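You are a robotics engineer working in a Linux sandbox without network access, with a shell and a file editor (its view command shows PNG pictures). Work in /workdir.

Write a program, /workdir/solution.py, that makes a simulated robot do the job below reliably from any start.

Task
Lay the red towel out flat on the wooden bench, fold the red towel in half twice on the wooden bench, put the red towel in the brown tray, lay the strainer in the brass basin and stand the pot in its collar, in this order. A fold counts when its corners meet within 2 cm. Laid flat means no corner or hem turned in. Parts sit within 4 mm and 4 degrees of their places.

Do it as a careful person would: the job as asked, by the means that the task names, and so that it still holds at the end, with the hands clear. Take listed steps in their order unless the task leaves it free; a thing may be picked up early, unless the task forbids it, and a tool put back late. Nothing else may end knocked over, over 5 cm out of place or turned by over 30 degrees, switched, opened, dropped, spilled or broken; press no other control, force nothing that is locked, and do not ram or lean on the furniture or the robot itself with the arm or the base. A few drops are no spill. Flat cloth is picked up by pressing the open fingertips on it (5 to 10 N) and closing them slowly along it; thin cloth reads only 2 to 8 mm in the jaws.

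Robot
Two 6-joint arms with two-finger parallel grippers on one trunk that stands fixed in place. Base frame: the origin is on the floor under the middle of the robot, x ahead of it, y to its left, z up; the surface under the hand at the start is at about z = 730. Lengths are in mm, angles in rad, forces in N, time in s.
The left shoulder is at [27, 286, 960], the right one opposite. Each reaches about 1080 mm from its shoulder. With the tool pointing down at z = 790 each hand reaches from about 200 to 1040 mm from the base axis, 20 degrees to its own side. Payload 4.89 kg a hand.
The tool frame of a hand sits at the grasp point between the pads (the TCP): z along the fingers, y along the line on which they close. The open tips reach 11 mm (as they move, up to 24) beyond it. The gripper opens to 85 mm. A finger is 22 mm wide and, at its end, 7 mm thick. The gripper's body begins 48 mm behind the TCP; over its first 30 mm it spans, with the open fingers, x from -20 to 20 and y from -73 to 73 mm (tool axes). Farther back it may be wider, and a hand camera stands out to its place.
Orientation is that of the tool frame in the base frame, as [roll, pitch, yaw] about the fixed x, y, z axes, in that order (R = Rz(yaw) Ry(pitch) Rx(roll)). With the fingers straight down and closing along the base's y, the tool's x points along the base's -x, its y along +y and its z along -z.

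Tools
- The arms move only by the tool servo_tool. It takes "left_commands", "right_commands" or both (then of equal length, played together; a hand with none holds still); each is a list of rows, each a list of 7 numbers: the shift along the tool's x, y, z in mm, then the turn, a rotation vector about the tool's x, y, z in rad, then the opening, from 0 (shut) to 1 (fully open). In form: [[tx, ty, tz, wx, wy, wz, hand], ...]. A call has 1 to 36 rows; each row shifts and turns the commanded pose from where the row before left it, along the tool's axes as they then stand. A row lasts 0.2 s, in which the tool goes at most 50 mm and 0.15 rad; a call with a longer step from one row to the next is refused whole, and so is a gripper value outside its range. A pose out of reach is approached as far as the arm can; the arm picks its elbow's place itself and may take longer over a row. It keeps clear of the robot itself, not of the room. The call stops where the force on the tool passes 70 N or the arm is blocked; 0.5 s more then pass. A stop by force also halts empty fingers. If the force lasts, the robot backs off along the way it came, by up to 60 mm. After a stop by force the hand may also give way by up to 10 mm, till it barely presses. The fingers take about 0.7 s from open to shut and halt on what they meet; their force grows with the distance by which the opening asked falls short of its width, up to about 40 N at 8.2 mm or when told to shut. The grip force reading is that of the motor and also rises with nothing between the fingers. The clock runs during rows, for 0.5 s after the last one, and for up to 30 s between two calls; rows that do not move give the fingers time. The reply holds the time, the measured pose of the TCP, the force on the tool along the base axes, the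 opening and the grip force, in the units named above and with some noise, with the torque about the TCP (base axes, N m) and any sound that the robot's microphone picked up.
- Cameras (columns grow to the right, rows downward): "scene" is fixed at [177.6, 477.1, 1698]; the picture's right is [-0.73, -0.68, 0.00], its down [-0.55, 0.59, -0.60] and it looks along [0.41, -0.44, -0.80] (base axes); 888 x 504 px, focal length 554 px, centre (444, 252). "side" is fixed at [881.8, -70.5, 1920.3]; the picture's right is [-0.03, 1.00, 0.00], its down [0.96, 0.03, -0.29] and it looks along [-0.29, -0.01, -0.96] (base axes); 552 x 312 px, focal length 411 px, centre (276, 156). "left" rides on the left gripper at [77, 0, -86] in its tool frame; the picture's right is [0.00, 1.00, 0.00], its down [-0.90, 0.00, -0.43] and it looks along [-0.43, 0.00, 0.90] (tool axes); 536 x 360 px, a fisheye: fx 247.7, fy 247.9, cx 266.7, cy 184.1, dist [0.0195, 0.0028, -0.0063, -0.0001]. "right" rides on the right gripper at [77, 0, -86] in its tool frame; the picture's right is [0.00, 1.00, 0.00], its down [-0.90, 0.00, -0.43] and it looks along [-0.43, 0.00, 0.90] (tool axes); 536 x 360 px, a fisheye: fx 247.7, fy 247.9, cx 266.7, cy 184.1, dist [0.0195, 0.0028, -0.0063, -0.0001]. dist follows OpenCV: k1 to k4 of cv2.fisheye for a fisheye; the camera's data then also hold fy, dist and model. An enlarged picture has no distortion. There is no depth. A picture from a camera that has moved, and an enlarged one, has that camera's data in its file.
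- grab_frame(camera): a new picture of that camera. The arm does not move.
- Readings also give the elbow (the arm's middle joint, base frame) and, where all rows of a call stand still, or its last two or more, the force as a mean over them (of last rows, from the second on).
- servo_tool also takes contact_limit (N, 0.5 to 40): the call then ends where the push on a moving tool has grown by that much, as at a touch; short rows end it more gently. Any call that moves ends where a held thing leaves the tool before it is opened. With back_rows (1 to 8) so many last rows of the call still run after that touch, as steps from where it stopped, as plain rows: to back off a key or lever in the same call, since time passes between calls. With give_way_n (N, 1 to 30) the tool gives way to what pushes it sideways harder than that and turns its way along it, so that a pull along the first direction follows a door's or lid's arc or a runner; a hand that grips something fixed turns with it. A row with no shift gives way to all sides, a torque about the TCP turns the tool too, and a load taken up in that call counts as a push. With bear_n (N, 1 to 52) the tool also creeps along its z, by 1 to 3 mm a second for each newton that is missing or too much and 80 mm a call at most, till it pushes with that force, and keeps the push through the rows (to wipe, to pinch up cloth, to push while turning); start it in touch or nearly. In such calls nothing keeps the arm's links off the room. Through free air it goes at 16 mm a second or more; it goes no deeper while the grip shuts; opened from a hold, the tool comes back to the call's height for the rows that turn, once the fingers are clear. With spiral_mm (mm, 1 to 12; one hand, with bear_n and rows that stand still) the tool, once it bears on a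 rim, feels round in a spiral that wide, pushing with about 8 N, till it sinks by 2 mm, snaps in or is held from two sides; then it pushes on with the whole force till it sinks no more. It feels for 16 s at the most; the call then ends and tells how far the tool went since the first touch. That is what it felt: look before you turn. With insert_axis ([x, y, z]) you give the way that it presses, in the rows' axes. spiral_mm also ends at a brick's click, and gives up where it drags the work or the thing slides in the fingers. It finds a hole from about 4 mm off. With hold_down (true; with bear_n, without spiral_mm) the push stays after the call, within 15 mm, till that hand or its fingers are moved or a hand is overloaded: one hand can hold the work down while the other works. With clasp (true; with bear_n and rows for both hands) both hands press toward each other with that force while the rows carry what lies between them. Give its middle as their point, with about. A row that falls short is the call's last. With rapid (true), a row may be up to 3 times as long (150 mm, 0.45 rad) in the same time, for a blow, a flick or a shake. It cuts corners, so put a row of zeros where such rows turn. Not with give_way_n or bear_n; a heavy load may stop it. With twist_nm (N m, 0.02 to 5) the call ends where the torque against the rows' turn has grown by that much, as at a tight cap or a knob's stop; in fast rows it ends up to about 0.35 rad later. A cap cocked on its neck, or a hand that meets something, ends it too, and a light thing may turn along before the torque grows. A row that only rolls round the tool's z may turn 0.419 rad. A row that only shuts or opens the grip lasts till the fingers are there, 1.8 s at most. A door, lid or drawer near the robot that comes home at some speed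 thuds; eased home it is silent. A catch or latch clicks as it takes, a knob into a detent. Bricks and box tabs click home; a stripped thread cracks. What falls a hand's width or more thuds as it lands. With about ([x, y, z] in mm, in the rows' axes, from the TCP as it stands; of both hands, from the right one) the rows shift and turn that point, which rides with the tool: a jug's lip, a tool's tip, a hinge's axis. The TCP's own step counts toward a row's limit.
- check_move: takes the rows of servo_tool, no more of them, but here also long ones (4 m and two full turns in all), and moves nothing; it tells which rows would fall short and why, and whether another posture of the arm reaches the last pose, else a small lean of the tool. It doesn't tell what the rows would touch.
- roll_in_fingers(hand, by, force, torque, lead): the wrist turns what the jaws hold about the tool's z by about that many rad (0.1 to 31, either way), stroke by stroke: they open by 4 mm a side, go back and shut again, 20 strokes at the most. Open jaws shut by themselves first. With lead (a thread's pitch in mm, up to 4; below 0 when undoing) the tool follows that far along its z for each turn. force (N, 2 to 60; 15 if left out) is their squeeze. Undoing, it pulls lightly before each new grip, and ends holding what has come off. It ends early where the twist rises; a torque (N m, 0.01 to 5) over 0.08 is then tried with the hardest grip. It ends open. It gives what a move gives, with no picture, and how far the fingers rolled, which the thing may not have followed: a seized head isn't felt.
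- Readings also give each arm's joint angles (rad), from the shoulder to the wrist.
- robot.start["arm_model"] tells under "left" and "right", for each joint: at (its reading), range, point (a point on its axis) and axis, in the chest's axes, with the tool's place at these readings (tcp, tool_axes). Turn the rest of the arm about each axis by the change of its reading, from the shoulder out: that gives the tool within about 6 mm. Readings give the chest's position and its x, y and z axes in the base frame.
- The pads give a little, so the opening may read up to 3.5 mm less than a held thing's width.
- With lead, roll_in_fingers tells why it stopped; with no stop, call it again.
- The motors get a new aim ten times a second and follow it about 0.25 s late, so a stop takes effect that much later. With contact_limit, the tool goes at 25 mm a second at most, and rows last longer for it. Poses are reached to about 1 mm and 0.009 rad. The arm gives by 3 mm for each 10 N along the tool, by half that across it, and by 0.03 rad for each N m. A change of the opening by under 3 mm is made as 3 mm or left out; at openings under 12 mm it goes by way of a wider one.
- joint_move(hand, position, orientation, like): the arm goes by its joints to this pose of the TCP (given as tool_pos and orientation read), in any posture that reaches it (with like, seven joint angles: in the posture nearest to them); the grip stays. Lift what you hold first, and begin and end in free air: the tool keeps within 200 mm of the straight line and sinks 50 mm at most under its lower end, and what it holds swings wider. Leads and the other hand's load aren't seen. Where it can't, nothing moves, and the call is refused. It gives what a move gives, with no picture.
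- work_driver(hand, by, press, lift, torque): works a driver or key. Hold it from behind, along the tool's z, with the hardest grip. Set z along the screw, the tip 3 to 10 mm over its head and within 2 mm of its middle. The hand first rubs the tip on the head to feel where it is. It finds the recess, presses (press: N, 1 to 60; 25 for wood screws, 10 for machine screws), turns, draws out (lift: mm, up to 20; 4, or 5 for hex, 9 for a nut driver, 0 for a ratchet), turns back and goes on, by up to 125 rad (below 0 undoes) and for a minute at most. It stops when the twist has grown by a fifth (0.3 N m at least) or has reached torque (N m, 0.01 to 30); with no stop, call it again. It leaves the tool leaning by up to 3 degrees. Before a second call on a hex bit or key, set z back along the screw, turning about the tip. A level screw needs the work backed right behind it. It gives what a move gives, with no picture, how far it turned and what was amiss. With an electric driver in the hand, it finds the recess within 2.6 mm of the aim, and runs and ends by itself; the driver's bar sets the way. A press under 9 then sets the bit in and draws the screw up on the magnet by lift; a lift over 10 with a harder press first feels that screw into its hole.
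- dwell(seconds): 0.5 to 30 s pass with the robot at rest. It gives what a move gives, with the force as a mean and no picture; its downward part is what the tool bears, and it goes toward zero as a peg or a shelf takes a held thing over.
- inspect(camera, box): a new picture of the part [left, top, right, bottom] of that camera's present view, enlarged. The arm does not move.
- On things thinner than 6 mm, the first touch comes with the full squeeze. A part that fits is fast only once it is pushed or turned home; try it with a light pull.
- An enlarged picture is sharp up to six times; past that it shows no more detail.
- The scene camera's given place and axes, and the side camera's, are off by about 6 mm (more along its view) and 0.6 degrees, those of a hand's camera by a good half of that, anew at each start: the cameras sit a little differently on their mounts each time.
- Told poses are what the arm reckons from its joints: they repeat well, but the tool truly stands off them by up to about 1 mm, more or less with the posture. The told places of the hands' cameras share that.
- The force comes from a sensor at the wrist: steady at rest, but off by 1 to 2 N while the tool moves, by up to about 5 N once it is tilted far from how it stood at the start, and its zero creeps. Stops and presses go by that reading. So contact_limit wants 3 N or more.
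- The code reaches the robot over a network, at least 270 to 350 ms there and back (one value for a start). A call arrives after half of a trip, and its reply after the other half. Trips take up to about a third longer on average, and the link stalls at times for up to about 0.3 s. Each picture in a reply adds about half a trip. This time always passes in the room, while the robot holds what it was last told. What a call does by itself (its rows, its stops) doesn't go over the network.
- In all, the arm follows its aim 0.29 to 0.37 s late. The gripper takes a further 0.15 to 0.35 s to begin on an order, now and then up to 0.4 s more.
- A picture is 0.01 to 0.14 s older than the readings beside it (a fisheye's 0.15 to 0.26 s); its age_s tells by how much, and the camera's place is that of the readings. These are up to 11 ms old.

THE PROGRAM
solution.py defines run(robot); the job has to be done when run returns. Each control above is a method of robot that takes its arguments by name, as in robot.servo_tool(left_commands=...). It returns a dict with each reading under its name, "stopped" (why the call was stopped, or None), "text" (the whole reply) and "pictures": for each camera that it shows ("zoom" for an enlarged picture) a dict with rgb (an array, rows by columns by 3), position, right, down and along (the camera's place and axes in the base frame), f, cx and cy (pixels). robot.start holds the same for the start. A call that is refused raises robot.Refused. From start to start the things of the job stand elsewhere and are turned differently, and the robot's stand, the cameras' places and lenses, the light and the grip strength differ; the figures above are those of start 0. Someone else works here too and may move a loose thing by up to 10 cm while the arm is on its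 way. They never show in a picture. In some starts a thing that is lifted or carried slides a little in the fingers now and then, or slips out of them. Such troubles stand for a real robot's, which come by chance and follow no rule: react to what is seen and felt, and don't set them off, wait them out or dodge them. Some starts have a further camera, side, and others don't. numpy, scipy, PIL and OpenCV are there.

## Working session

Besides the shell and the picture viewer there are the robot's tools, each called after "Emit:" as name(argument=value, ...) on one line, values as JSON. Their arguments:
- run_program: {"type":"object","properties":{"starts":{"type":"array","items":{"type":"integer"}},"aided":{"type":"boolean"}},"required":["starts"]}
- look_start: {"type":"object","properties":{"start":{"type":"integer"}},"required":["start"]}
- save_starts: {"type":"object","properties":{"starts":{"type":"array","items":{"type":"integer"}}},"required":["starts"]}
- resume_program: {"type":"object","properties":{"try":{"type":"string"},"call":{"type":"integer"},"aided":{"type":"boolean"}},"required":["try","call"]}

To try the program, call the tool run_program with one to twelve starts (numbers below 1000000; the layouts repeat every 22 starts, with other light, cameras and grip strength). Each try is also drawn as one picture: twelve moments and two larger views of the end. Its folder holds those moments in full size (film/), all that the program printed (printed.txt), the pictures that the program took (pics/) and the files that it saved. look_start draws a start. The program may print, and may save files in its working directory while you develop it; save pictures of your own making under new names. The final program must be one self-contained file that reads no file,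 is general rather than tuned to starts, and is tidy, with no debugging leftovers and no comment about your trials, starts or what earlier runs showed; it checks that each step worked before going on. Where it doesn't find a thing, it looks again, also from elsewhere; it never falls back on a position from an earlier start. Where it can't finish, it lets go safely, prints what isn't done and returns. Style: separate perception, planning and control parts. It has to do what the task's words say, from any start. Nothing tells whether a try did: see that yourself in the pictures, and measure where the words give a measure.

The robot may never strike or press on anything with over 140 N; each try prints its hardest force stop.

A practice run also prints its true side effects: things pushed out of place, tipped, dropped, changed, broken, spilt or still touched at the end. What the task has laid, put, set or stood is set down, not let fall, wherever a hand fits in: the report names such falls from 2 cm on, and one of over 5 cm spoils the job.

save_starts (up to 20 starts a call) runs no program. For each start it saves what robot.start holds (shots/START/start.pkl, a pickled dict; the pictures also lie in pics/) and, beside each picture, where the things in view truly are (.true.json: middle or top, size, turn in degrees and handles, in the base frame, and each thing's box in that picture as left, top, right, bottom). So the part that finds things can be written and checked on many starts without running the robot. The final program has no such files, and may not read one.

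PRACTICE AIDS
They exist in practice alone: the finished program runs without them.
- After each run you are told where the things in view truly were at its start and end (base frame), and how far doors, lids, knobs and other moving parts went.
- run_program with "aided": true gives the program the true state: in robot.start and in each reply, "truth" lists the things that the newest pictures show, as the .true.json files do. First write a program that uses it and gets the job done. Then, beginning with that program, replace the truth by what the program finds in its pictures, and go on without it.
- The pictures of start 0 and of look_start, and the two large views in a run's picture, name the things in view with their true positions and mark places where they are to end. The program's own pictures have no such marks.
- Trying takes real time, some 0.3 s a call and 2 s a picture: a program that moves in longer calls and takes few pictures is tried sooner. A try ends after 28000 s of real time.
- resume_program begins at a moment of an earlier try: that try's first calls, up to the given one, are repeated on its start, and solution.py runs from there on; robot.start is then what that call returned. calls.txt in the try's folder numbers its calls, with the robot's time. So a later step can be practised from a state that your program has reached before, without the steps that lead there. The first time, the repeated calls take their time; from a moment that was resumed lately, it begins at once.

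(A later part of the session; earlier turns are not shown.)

```bash
cd /workdir; wc -l src/*; cat src/10_geometry.py src/20_maps.py src/21_bench.py src/22_towel.py
```

```text
  118 src/10_geometry.py
  105 src/20_maps.py
   68 src/21_bench.py
  249 src/22_towel.py
  168 src/24_brass.py
   93 src/30_reach.py
  321 src/32_cloth.py
   85 src/34_stack.py
   98 src/40_control.py
   32 src/42_eyes.py
   55 src/44_scene.py
  225 src/50_towel.py
  155 src/60_brass.py
   19 src/70_run.py
 1791 total
"""Lay the towel flat, fold it twice, put it in the tray, then stack the basin, strainer and pot.

The parts, in order: geometry, perception, planning, control, the job.
Lengths are in mm and angles in rad; a height named h is counted from the bench top.
"""
from dataclasses import dataclass, replace
from functools import partial
from itertools import combinations, permutations, product

import cv2
import numpy as np
from scipy import ndimage, optimize
from scipy.spatial.transform import Rotation

BENCH_Z = 730.0
BENCH_SIZE = np.array([820.0, 1220.0])
LONG, SHORT = 400.0, 300.0

HANDS = ('left', 'right')
SIDE = {'left': 1, 'right': -1}
OTHER = {'left': 'right', 'right': 'left'}
FULL_GAP = 85.0
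CAMERA_IN_TOOL = np.array([77.0, 0.0, -86.0])
TOOL_DOWN = np.diag([-1.0, 1.0, -1.0])


class Trouble(Exception):
    """A step did not go as planned."""


# ---------------------------------------------------------------------------
# Geometry
# ---------------------------------------------------------------------------

def unit(v):
    v = np.asarray(v, float)
    return v / np.maximum(np.linalg.norm(v, axis=-1, keepdims=True), 1e-9)


def dist(a, b):
    return float(np.linalg.norm(np.subtract(a, b)))


def perp(v):
    return np.array([-v[1], v[0]])


def heading(v):
    return float(np.arctan2(v[1], v[0]))


def direction(angle):
    return np.stack([np.cos(angle), np.sin(angle)], -1)


def wrap(angle, period=2 * np.pi):
    return (angle + period / 2) % period - period / 2


def facing(v, toward):
    """v or its opposite, whichever agrees with toward."""
    return v if v @ toward >= 0 else -v


def swing(lean):
    """The rotation that swings a hanging axis toward the level vector lean, by its length."""
    return Rotation.from_rotvec([lean[1], -lean[0], 0]).as_matrix()


def tip_length(gap):
    """How far the fingertips reach beyond the tool's centre point at this opening."""
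    return float(np.interp(gap, [20, 30, 40, 50, 60, 70, 85], [24, 23.2, 22.3, 20.8, 18.7, 16.1, 10.8]))


@dataclass(frozen=True)
class Pose:
    """A hand, placed by the point between its fingertips. At yaw 0 it closes along y."""
    xy: np.ndarray
    h: float
    yaw: float = 0.0
    lean: tuple = (0.0, 0.0)
    gap: float = FULL_GAP
    squeeze: bool = False

    def but(self, **changes):
        return replace(self, **changes)

    def vector(self):
        return np.array([*self.xy, self.h, self.yaw, *self.lean, self.gap], float)

    def toward(self, goal, share):
        v = self.vector() + share * (goal.vector() - self.vector())
        return Pose(v[:2], v[2], v[3], v[4:6], v[6], goal.squeeze)

    def axes(self):
        return swing(self.lean) @ Rotation.from_euler('z', self.yaw).as_matrix() @ TOOL_DOWN

    def with_axes(self, axes):
        lean = unit(axes[:2, 2]) * np.arccos(np.clip(-axes[2, 2], -1, 1))
        yaw = heading((swing(-lean) @ axes @ TOOL_DOWN)[:2, 0])
        return self.but(yaw=self.yaw + wrap(yaw - self.yaw), lean=lean)

    def tipped(self, lean):
        return self.with_axes(swing(lean) @ self.axes())

    def shifted(self, by):
        return self.but(xy=self.xy + by[:2], h=self.h + by[2])

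    def backed(self, by):
        return self.shifted(-by * self.axes()[:, 2])

    def tcp(self):
        return np.array([*self.xy, BENCH_Z + self.h]) - tip_length(self.gap) * self.axes()[:, 2]

    def camera(self):
        return self.tcp() + self.axes() @ CAMERA_IN_TOOL


# ---------------------------------------------------------------------------
# Perception: pictures and maps
# ---------------------------------------------------------------------------

def project(picture, points):
    """Column and row of base-frame points in a picture."""
    ray = np.asarray(points, float) - picture['position']
    x, y, z = (ray @ picture[axis] for axis in ('right', 'down', 'along'))
    if picture.get('model') == 'fisheye':
        radius = np.hypot(x, y) + 1e-9
        angle = np.arctan2(radius, z)
        scale = angle * np.polyval([*picture['dist'][::-1], 1], np.minimum(angle, 1.5) ** 2) / radius
    else:
        scale = 1 / np.maximum(z, 1e-3)
    return np.stack([picture['cx'] + picture['f'] * scale * x,
                     picture['cy'] + picture.get('fy', picture['f']) * scale * y], -1)


def remounted(picture, mount):
    """The picture with its camera shifted and turned, both in the camera's own axes."""
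    axes = np.array([picture['right'], picture['down'], picture['along']]).T
    right, down, along = (axes @ Rotation.from_rotvec(mount[3:]).as_matrix()).T
    return dict(picture, position=picture['position'] + axes @ mount[:3], right=right, down=down, along=along)


def clear_of_fingers(picture, pose):
    """The pixels of a hand camera's picture that its own gripper does not hide."""
    clear = np.ones(picture['rgb'].shape[:2], np.uint8)
    pad, tip = pose.gap / 2, tip_length(pose.gap)
    for box in (((-14, pad - 3, tip + 3), (14, pad + 11, tip - 22)),
                ((-16, pad - 3, tip - 16), (16, pad + 20, tip - 45)),
                ((-23, pad - 9, tip - 38), (23, pad + 36, -45)),
                ((-23, 0, -45), (23, 75, -60))):
        points = np.stack(np.meshgrid(*np.linspace(*box, 4).T), -1).reshape(-1, 3)
        for side in (1, -1):
            pixels = project(picture, pose.tcp() + points * [1, side, 1] @ pose.axes().T)
            cv2.fillConvexPoly(clear, cv2.convexHull(np.clip(pixels, -2e4, 2e4).astype(np.int32)), 0)
    return clear


def sees(picture, pixels):
    clear = picture.get('clear', np.ones(picture['rgb'].shape[:2], np.uint8))
    return ndimage.map_coordinates(clear, np.moveaxis(pixels[..., ::-1], -1, 0), order=0) > 0


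def circle(xy, radius, h=0.0, count=16):
    return at_height(xy + radius * direction(np.linspace(0, 2 * np.pi, count, endpoint=False)), h)


def at_height(xy, h):
    xy = np.asarray(xy, float)
    return np.concatenate([xy, np.full_like(xy[..., :1], BENCH_Z + h)], -1)


def colour_layers(rgb, blur=1.0):
    """Brightness, redness and yellowness as logarithms, so that the light only shifts them."""
    log = np.log(cv2.GaussianBlur(rgb.astype(np.float32), (0, 0), blur) + 4)
    return log[..., 1], log[..., 0] - log[..., 1], log[..., 1] - log[..., 2]


class Map:
    """A picture redrawn as a level plane at height h: rows run along x, columns along y."""

    def __init__(self, picture, low, high, res=1.0, h=2.0):
        self.low, self.res, self.h, self.eye = np.array(low, float), res, h, np.array(picture['position'])
        self.xy = np.stack(np.meshgrid(*(np.arange(a, b, res) for a, b in zip(low, high)), indexing='ij'), -1)
        pixel = project(picture, at_height(self.xy, h)).astype(np.float32)
        self.seen = sees(picture, pixel)
        self.rgb = cv2.remap(picture['rgb'], pixel, None, cv2.INTER_LINEAR, borderMode=cv2.BORDER_REPLICATE)
        self.light, self.red, self.yellow = colour_layers(self.rgb)

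    def place(self, cell):
        return self.low + np.asarray(cell, float) * self.res

    def raised(self, xy, h):
        """Where a point of the map truly is if it lies at this height."""
        return xy + (self.eye[:2] - xy) * (h - self.h) / (self.eye[2] - BENCH_Z - self.h)

    def sample(self, layer, xy):
        cell = np.moveaxis((np.asarray(xy) - self.low) / self.res, -1, 0)
        return ndimage.map_coordinates(layer, cell, order=1, mode='nearest')

    def morph(self, mask, operation, radius):
        size = 2 * int(round(radius / self.res)) + 1
        disc = cv2.getStructuringElement(cv2.MORPH_ELLIPSE, (size, size))
        return cv2.morphologyEx(mask.astype(np.uint8), operation, disc) > 0

    def blur(self, layer, radius):
        return cv2.GaussianBlur(layer.astype(np.float32), (0, 0), radius / self.res)

    def wood(self):
        """Brightness, redness and yellowness of the bench top, which fills most of the map."""
        bare = self.seen & (self.yellow > np.percentile(self.yellow[self.seen], 75) - 0.1)
        return [np.median(layer[bare]) for layer in (self.light, self.red, self.yellow)]

    def best_match(self, mask, clearance):
        """How well, up to 1, and where a shape fits the mask. clearance tells how far points are outside it."""
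        steps = np.arange(-200, 201, self.res)
        outside = clearance(np.stack(np.meshgrid(steps, steps, indexing='ij'), -1))
        body, rim, round_it = outside < 0, abs(outside + 6) < 6, abs(outside - 7) < 6
        kernel = 0.25 * body / body.sum() + 0.25 * rim / rim.sum() - 0.5 * round_it / round_it.sum()
        score = cv2.filter2D((2 * mask.astype(np.float32) - 1) * self.seen, -1, kernel, borderType=cv2.BORDER_CONSTANT)
        return score.max(), self.place(np.unravel_index(np.argmax(score), score.shape))


# ---------------------------------------------------------------------------
# Perception: the bench and the tray
# ---------------------------------------------------------------------------

@dataclass
class Bench:
    low: np.ndarray
    high: np.ndarray


def find_bench(picture):
    """The bench by its near left corner: wood within it, floor beyond. None if that is not in view."""
    view = Map(picture, picture['position'][:2] - 400, picture['position'][:2] + 400, res=4.0, h=0.0)
    warmth = view.red + view.yellow + 0.3 * view.light
    levels = np.percentile(warmth[view.seen], [15, 90])
    wood = np.sign(warmth - levels.mean()) * view.seen
    within = np.cumsum(np.cumsum(wood[::-1], 0)[::-1], 1)
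    cell = np.unravel_index(np.argmax(within), within.shape)
    if 2 * within[cell] - wood.sum() < 0.6 * view.seen.sum() or not 5 < min(cell) <= max(cell) < len(wood) - 5:
        return None
    low = view.place(cell) + [10, -10 - BENCH_SIZE[1]]
    return Bench(low, low + BENCH_SIZE)


@dataclass
class Tray:
    xy: np.ndarray
    yaw: float
    SIZE = np.array([222.0, 282.0])
    RIM, FLOOR = 22.0, 5.0

    def axes(self):
        return direction(self.yaw + np.array([0, np.pi / 2]))

    def place(self, local):
        return self.xy + np.asarray(local) @ self.axes()

    def local(self, xy):
        return (xy - self.xy) @ self.axes().T

    def clearance(self, xy):
        """How far these points are outside the tray."""
        return (abs(self.local(xy)) - self.SIZE / 2).max(-1)

    def outline(self, margin):
        corners = (self.SIZE / 2 + margin) * [[-1, -1], [-1, 1], [1, 1], [1, -1]]
        return self.place(np.vstack([np.linspace(corners[k - 1], corners[k], 50)[4:-4] for k in range(4)]))


def find_tray(picture, bench):
    """The tray as a dark oblong, then exactly by the edge of its still darker rim."""
    view = Map(picture, bench.low - 30, bench.high, res=2.0, h=Tray.RIM)
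    light, _, yellow = view.wood()
    dark = (light - view.light) + 3 * (yellow - view.yellow) > 0.9
    matches = {yaw: view.best_match(dark, Tray(np.zeros(2), yaw).clearance) for yaw in np.arange(-0.8, 0.8, 0.02)}
    yaw = max(matches, key=lambda yaw: matches[yaw][0])
    score, xy = matches[yaw]
    if score < 0.5:
        return None

    def edge(state):
        inner, outer = (view.sample(view.light, Tray(state[:2], state[2]).outline(margin)) for margin in (-3, 3))
        return np.mean(inner - outer)

    best = optimize.brute(edge, np.c_[[*xy, yaw]] + np.outer([12, 12, 0.05], [-1, 1]), Ns=11)
    return Tray(best[:2], best[2])


# ---------------------------------------------------------------------------
# Perception: the towel
# ---------------------------------------------------------------------------

def towel_mask(view, bench, tray):
    """The red checks and the pale stripes round them, or None where there are none."""
    light, red, yellow = view.wood()
    checks = view.morph(view.seen & (view.red > red + 0.42) & (view.yellow < yellow - 0.17), cv2.MORPH_OPEN, 2)
    stripes = view.morph(checks, cv2.MORPH_CLOSE, 12) & ~checks
    if checks.sum() * view.res ** 2 < 1000 or not stripes.any():
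        return None
    unlike_wood = yellow - view.yellow + 0.3 * np.maximum(view.red - red - 0.1, 0)
    mask = (unlike_wood > 0.6 * np.median(unlike_wood[stripes])) & view.seen
    # Glare on the bench and the tray's floor are pale too, but less pink, and the floor is darker than the cloth by it.
    glow, pink = view.light + view.red - light - red, view.red - view.yellow - red + yellow
    cloth_glow = view.blur(glow * checks, 12) / (view.blur(checks, 12) + 1e-6)
    by_pink = view.morph(view.morph(pink > 0.18, cv2.MORPH_CLOSE, 8), cv2.MORPH_DILATE, 3)
    off_wood = (tray.clearance(view.xy) < 5) | (view.xy[..., 0] < bench.low[0] + 8)
    mask &= np.where(off_wood, (glow > cloth_glow - 0.14) | (pink > 0.33), (glow > -1.2) & by_pink)
    mask = checks | (mask & view.morph(checks, cv2.MORPH_DILATE, 24))
    mask = view.morph(view.morph(mask, cv2.MORPH_OPEN, 1), cv2.MORPH_CLOSE, 3)
    labels, count = ndimage.label(view.morph(ndimage.binary_fill_holes(mask), cv2.MORPH_OPEN, 2))
    return labels == 1 + np.argmax(ndimage.sum(checks, labels, range(1, count + 1)))


@dataclass(eq=False)
class Tip:
    """A point of the outline that juts out. hems: how well each of its sides follows the weave."""
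    index: int
    xy: np.ndarray
    sides: np.ndarray
    hems: np.ndarray

    @property
    def inward(self):
        return unit(self.sides.sum(0))

    @property
    def angle(self):
        return float(np.arccos(np.clip(self.sides[0] @ self.sides[1], -1, 1)))

    @property
    def cornerness(self):
        return float(self.hems.mean() * np.exp(-((self.angle - np.pi / 2) / 0.45) ** 2))


class Towel:
    """The towel as seen from above. The outline has a point for each mm."""

    def __init__(self, view, mask):
        self.view, self.mask = view, mask
        self.share = mask.sum() * view.res ** 2 / (LONG * SHORT)
        self.middle = view.xy[mask].mean(0)
        self.whole = not (mask & ~ndimage.binary_erosion(view.seen, iterations=3, border_value=1)).any()
        rings = cv2.findContours(mask.astype(np.uint8), cv2.RETR_EXTERNAL, cv2.CHAIN_APPROX_NONE)[0]
        ring = ndimage.gaussian_filter1d(view.place(max(rings, key=len)[:, 0, ::-1]), 1.5, axis=0, mode='wrap')
        ring = np.vstack([ring, ring[:1]])
        run = np.r_[0, np.cumsum(np.linalg.norm(np.diff(ring, axis=0), axis=1))]
        self.outline = np.stack([np.interp(np.arange(0, run[-1]), run, axis) for axis in ring.T], 1)
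        along_x, along_y = np.gradient(view.red)
        slope = (along_x + 1j * along_y) * view.morph(mask, cv2.MORPH_ERODE, 3)
        self.contrast = np.abs(slope) ** 2
        self.weave = self.contrast * np.exp(4j * np.angle(slope))
        self.tips = self.find_tips()

    def follows_weave(self, points, way):
        """1 where the checks at these points run along way or across it, -1 where on the bias."""
        weave = self.view.sample(self.weave, points).sum() / (self.view.sample(self.contrast, points).sum() + 1e-9)
        return float((weave * np.exp(-4j * heading(way))).real)

    def axes(self):
        """The two ways in which the checks run, the one nearer to x first."""
        return direction(np.angle(self.weave.sum()) / 4 + np.array([0, np.pi / 2]))

    def size(self):
        return np.ptp(np.percentile(self.outline @ self.axes().T, [4, 96], axis=0), axis=0)

    def diagonals(self):
        """The ways out to the four corners of an oblong outline."""
        return unit(np.array(list(product((-1, 1), repeat=2))) @ self.axes())

    def corners(self):
        reach = self.diagonals() @ self.outline.T
        weights = np.exp(2 * (reach - reach.max(-1, keepdims=True)))
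        return weights @ self.outline / weights.sum(-1, keepdims=True)

    def ends(self, xy, way):
        """Where the line through xy along way enters the outline, and where it leaves it."""
        near = self.outline[abs((self.outline - xy) @ perp(way)) < 25]
        beyond = (near - self.middle) @ way > 0
        if min(beyond.sum(), (~beyond).sum()) < 30:
            raise Trouble('the towel does not lie where it was laid')
        return [xy + way * np.median((side - xy) @ way) for side in (near[~beyond], near[beyond])]

    def find_tips(self):
        ring = self.outline @ [1, 1j]
        bend = np.mean([np.angle((np.roll(ring, -k) - ring) * np.conj(ring - np.roll(ring, k))) for k in (12, 28)], 0)
        tips = []
        for index in np.flatnonzero((bend == ndimage.maximum_filter1d(bend, 41, mode='wrap')) & (bend > 0.5)):
            sides, hems = [], []
            for sign in (-1, 1):
                points = self.outline[(index + sign * np.arange(5, 40)) % len(ring)]
                way = unit(points[-8:].mean(0) - points[:8].mean(0))
                sides.append(way)
                hems.append(self.follows_weave(points[:, None] + np.outer(np.arange(4, 18), sign * perp(way)), way))
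            tips.append(Tip(index, self.outline[index], np.array(sides), np.array(hems)))
        return tips


class Checks:
    """The grid of checks that fits the towel's upper face; it may bend like a polynomial of this degree."""
    PITCH = 33.5

    def __init__(self, towel, degree):
        self.towel, view = towel, towel.view
        self.xy, self.red, body, self.inner = (layer[::3, ::3] for layer in (
            view.xy, view.red, *(view.morph(towel.mask, cv2.MORPH_ERODE, rim) for rim in (3, 1 + 7 * degree))))
        self.counts, self.strength = map(np.array, zip(*(self.count(way, degree) for way in towel.axes())))
        redness = np.cos(2 * np.pi * self.counts).min(0)
        checks, stripes = body & (redness > 0.45), body & (redness < -0.45)
        is_red = self.red > (np.median(self.red[checks]) + np.percentile(self.red[stripes], 70)) / 2
        self.sure, self.amiss = checks | stripes, (checks & ~is_red) | (stripes & is_red)

    def count(self, way, degree):
        """The running number of checks along way, and how strongly the picture shows them."""
        inner, turn = self.inner, 2j * np.pi
        red = (self.red - self.red[inner].mean()) * inner
        x, y = np.moveaxis((self.xy - self.towel.middle) / 200, -1, 0)
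        warps = np.stack([x ** i * y ** j for i in range(degree + 1) for j in range(degree + 1 - i)][1:], -1)
        count = self.xy @ way / self.PITCH
        wave = ndimage.gaussian_filter(red * np.exp(-turn * count), 5) * inner
        steps = np.concatenate([(np.roll(wave, 1, axis) * wave.conj())[inner] for axis in (0, 1)])
        terms = np.concatenate([(np.roll(warps, 1, axis) - warps)[inner] for axis in (0, 1)])
        fit = np.linalg.lstsq(terms * abs(steps)[:, None], np.angle(steps) * abs(steps), rcond=None)[0]
        count += warps @ fit / (2 * np.pi)
        wave = red * np.exp(-turn * count)
        ripple = np.angle(ndimage.gaussian_filter(wave, 7) / wave.sum()) if degree > 1 else 0
        return count + (np.angle(wave.sum()) + ripple) / (2 * np.pi), abs(wave.sum()) / abs(red).sum()

    def at(self, xy):
        view = self.towel.view
        return np.array([view.sample(counts, view.low + (xy - view.low) / 3) for counts in self.counts])

    def disorder(self, xy=(0, 0), radius=np.inf):
        """The share of the face, within radius of xy, that breaks the grid: another layer shows there."""
        near = np.linalg.norm(self.xy - xy, axis=-1) < radius
        return self.amiss[near].sum() / (self.sure[near].sum() + 1)


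@dataclass
class Flap:
    """A place of the outline beyond which depth mm of cloth are missing: turned in, over or under."""
    xy: np.ndarray
    outward: np.ndarray
    depth: float


class Sheet:
    """A towel that lies mostly open. Counting its checks tells which part of the cloth each outline point is."""
    CHECKS = np.array([8.82, 12.32])
    HEM_PHASE = np.array([0.28, 0.19])
    SIZE = CHECKS * Checks.PITCH
    CORNERS = SIZE * [[0, 0], [0, 1], [1, 1], [1, 0]]

    def __init__(self, towel):
        self.towel, self.checks = towel, Checks(towel, 3)
        counts = self.checks.at(towel.outline)
        short_first = np.argsort(np.ptp(counts, axis=1))
        self.axes = towel.axes()[short_first]
        self.cloth = Checks.PITCH * np.stack(list(map(self.from_hem, counts[short_first], self.CHECKS, self.HEM_PHASE)), 1)
        self.regular = self.checks.strength.min() > 0.33 and all(np.ptp(self.cloth, axis=0) < self.SIZE + 35)
        self.flaps = self.find_flaps()
        self.missing = sum(flap.depth for flap in self.flaps)
        self.worst = max((flap.depth for flap in self.flaps), default=0.0)

    @staticmethod
    def from_hem(counts, total, phase):
        """The counts from the place where the first hem must be, whichever way round the pattern lies."""
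        hems = (np.floor(counts.min()) + np.arange(-5, 4)[:, None] + [phase, -(phase + total) % 1]).reshape(-1, 1)
        beyond = np.maximum(hems - counts, counts - hems - total)
        on_hem = np.maximum((abs(beyond) < 0.07).sum(1) - 60, 0)
        off_centre = abs(hems[:, 0] + total / 2 - counts.mean())
        return counts - hems[np.argmax(on_hem - (beyond > 0.12).sum(1) - off_centre)]

    def flap_at(self, place):
        """The cloth that is missing between the outline and this place on the towel's rim."""
        nearest = np.argmin(np.linalg.norm(self.cloth - place, axis=1))
        depth = -cv2.pointPolygonTest(self.cloth.astype(np.float32), tuple(map(float, place)), True)
        normal = np.trunc(2.001 * (place / self.SIZE - 0.5))
        outward = unit(max(depth, 0) * unit(place - self.cloth[nearest]) + 6 * normal)
        rounding = np.interp(np.linalg.norm(self.CORNERS - place, axis=1).min(), [0, 25], [5, 0])
        return Flap(self.towel.outline[nearest], outward @ self.axes, depth - rounding)

    def find_flaps(self):
        rim = np.vstack([np.linspace(self.CORNERS[k - 1], self.CORNERS[k], 30, endpoint=False) for k in range(4)])
        flaps = []
        for flap in sorted(map(self.flap_at, rim), key=lambda flap: -flap.depth):
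            if flap.depth > 7.5 and all(dist(flap.xy, other.xy) > max(45, other.depth) for other in flaps):
                flaps.append(flap)
        return flaps

    def flaps_on_top(self):
        """Those that may lie on top: at the far hem, by which it was held, only those that break the grid of checks."""
        return [flap for flap in self.flaps
                if flap.outward[0] < 0.3 or self.checks.disorder(flap.xy, flap.depth + 12) > 0.06]


def read_sheet(towel):
    sheet = Sheet(towel) if towel.share > 0.72 else None
    return sheet if sheet and sheet.regular else None


def middle_line(towel, axis):
    """The two ends of the line that has as many checks before it as behind it, along this axis of the towel."""
    counts = Checks(towel, 2).at(towel.outline)
    counts -= np.percentile(counts, [10, 90], axis=1).mean(0)[:, None]
    return towel.outline[[np.argmin(abs(counts[axis]) + (side * counts[1 - axis] < 0)) for side in (-1, 1)]]


def has_size(towel, folds):
    return all(abs(np.sort(towel.size()) - [SHORT / 2, LONG / folds] - 5) < 22) and towel.share * 2 ** folds > 0.85


def is_folded(towel, times):
    """Whether the towel has the size that so many folds give it, and one even layer on top."""
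    return has_size(towel, times) and Checks(towel, 1).disorder() < 0.045


def towel_in(view, bench, tray):
    mask = towel_mask(view, bench, tray) if view.seen.any() else None
    return None if mask is None else Towel(view, mask)


def find_towel(picture, bench, tray, res=1.0):
    return towel_in(Map(picture, bench.low - [45, 0], bench.high - 3, res), bench, tray)


def corner_jut(picture, bench, tray, corner, outward):
    """How far a close-up shows this corner beyond the place where its two hems would meet."""
    patch = towel_in(Map(picture, np.maximum(corner - 130, bench.low), np.minimum(corner + 130, bench.high), res=0.5), bench, tray)
    outline = patch.outline - corner if patch else np.zeros((0, 2))
    away = np.linalg.norm(outline, axis=1)
    hems = [outline[(abs(away - 75) < 25) & (outline @ normal > -25)] @ normal
            for normal in direction(heading(outward) + np.array([-1, 1]) * np.pi / 4)]
    if not all(map(len, hems)):
        raise Trouble('the towel is not where it was')
    return (outline @ outward).max() - sum(map(np.median, hems)) / np.sqrt(2)
```

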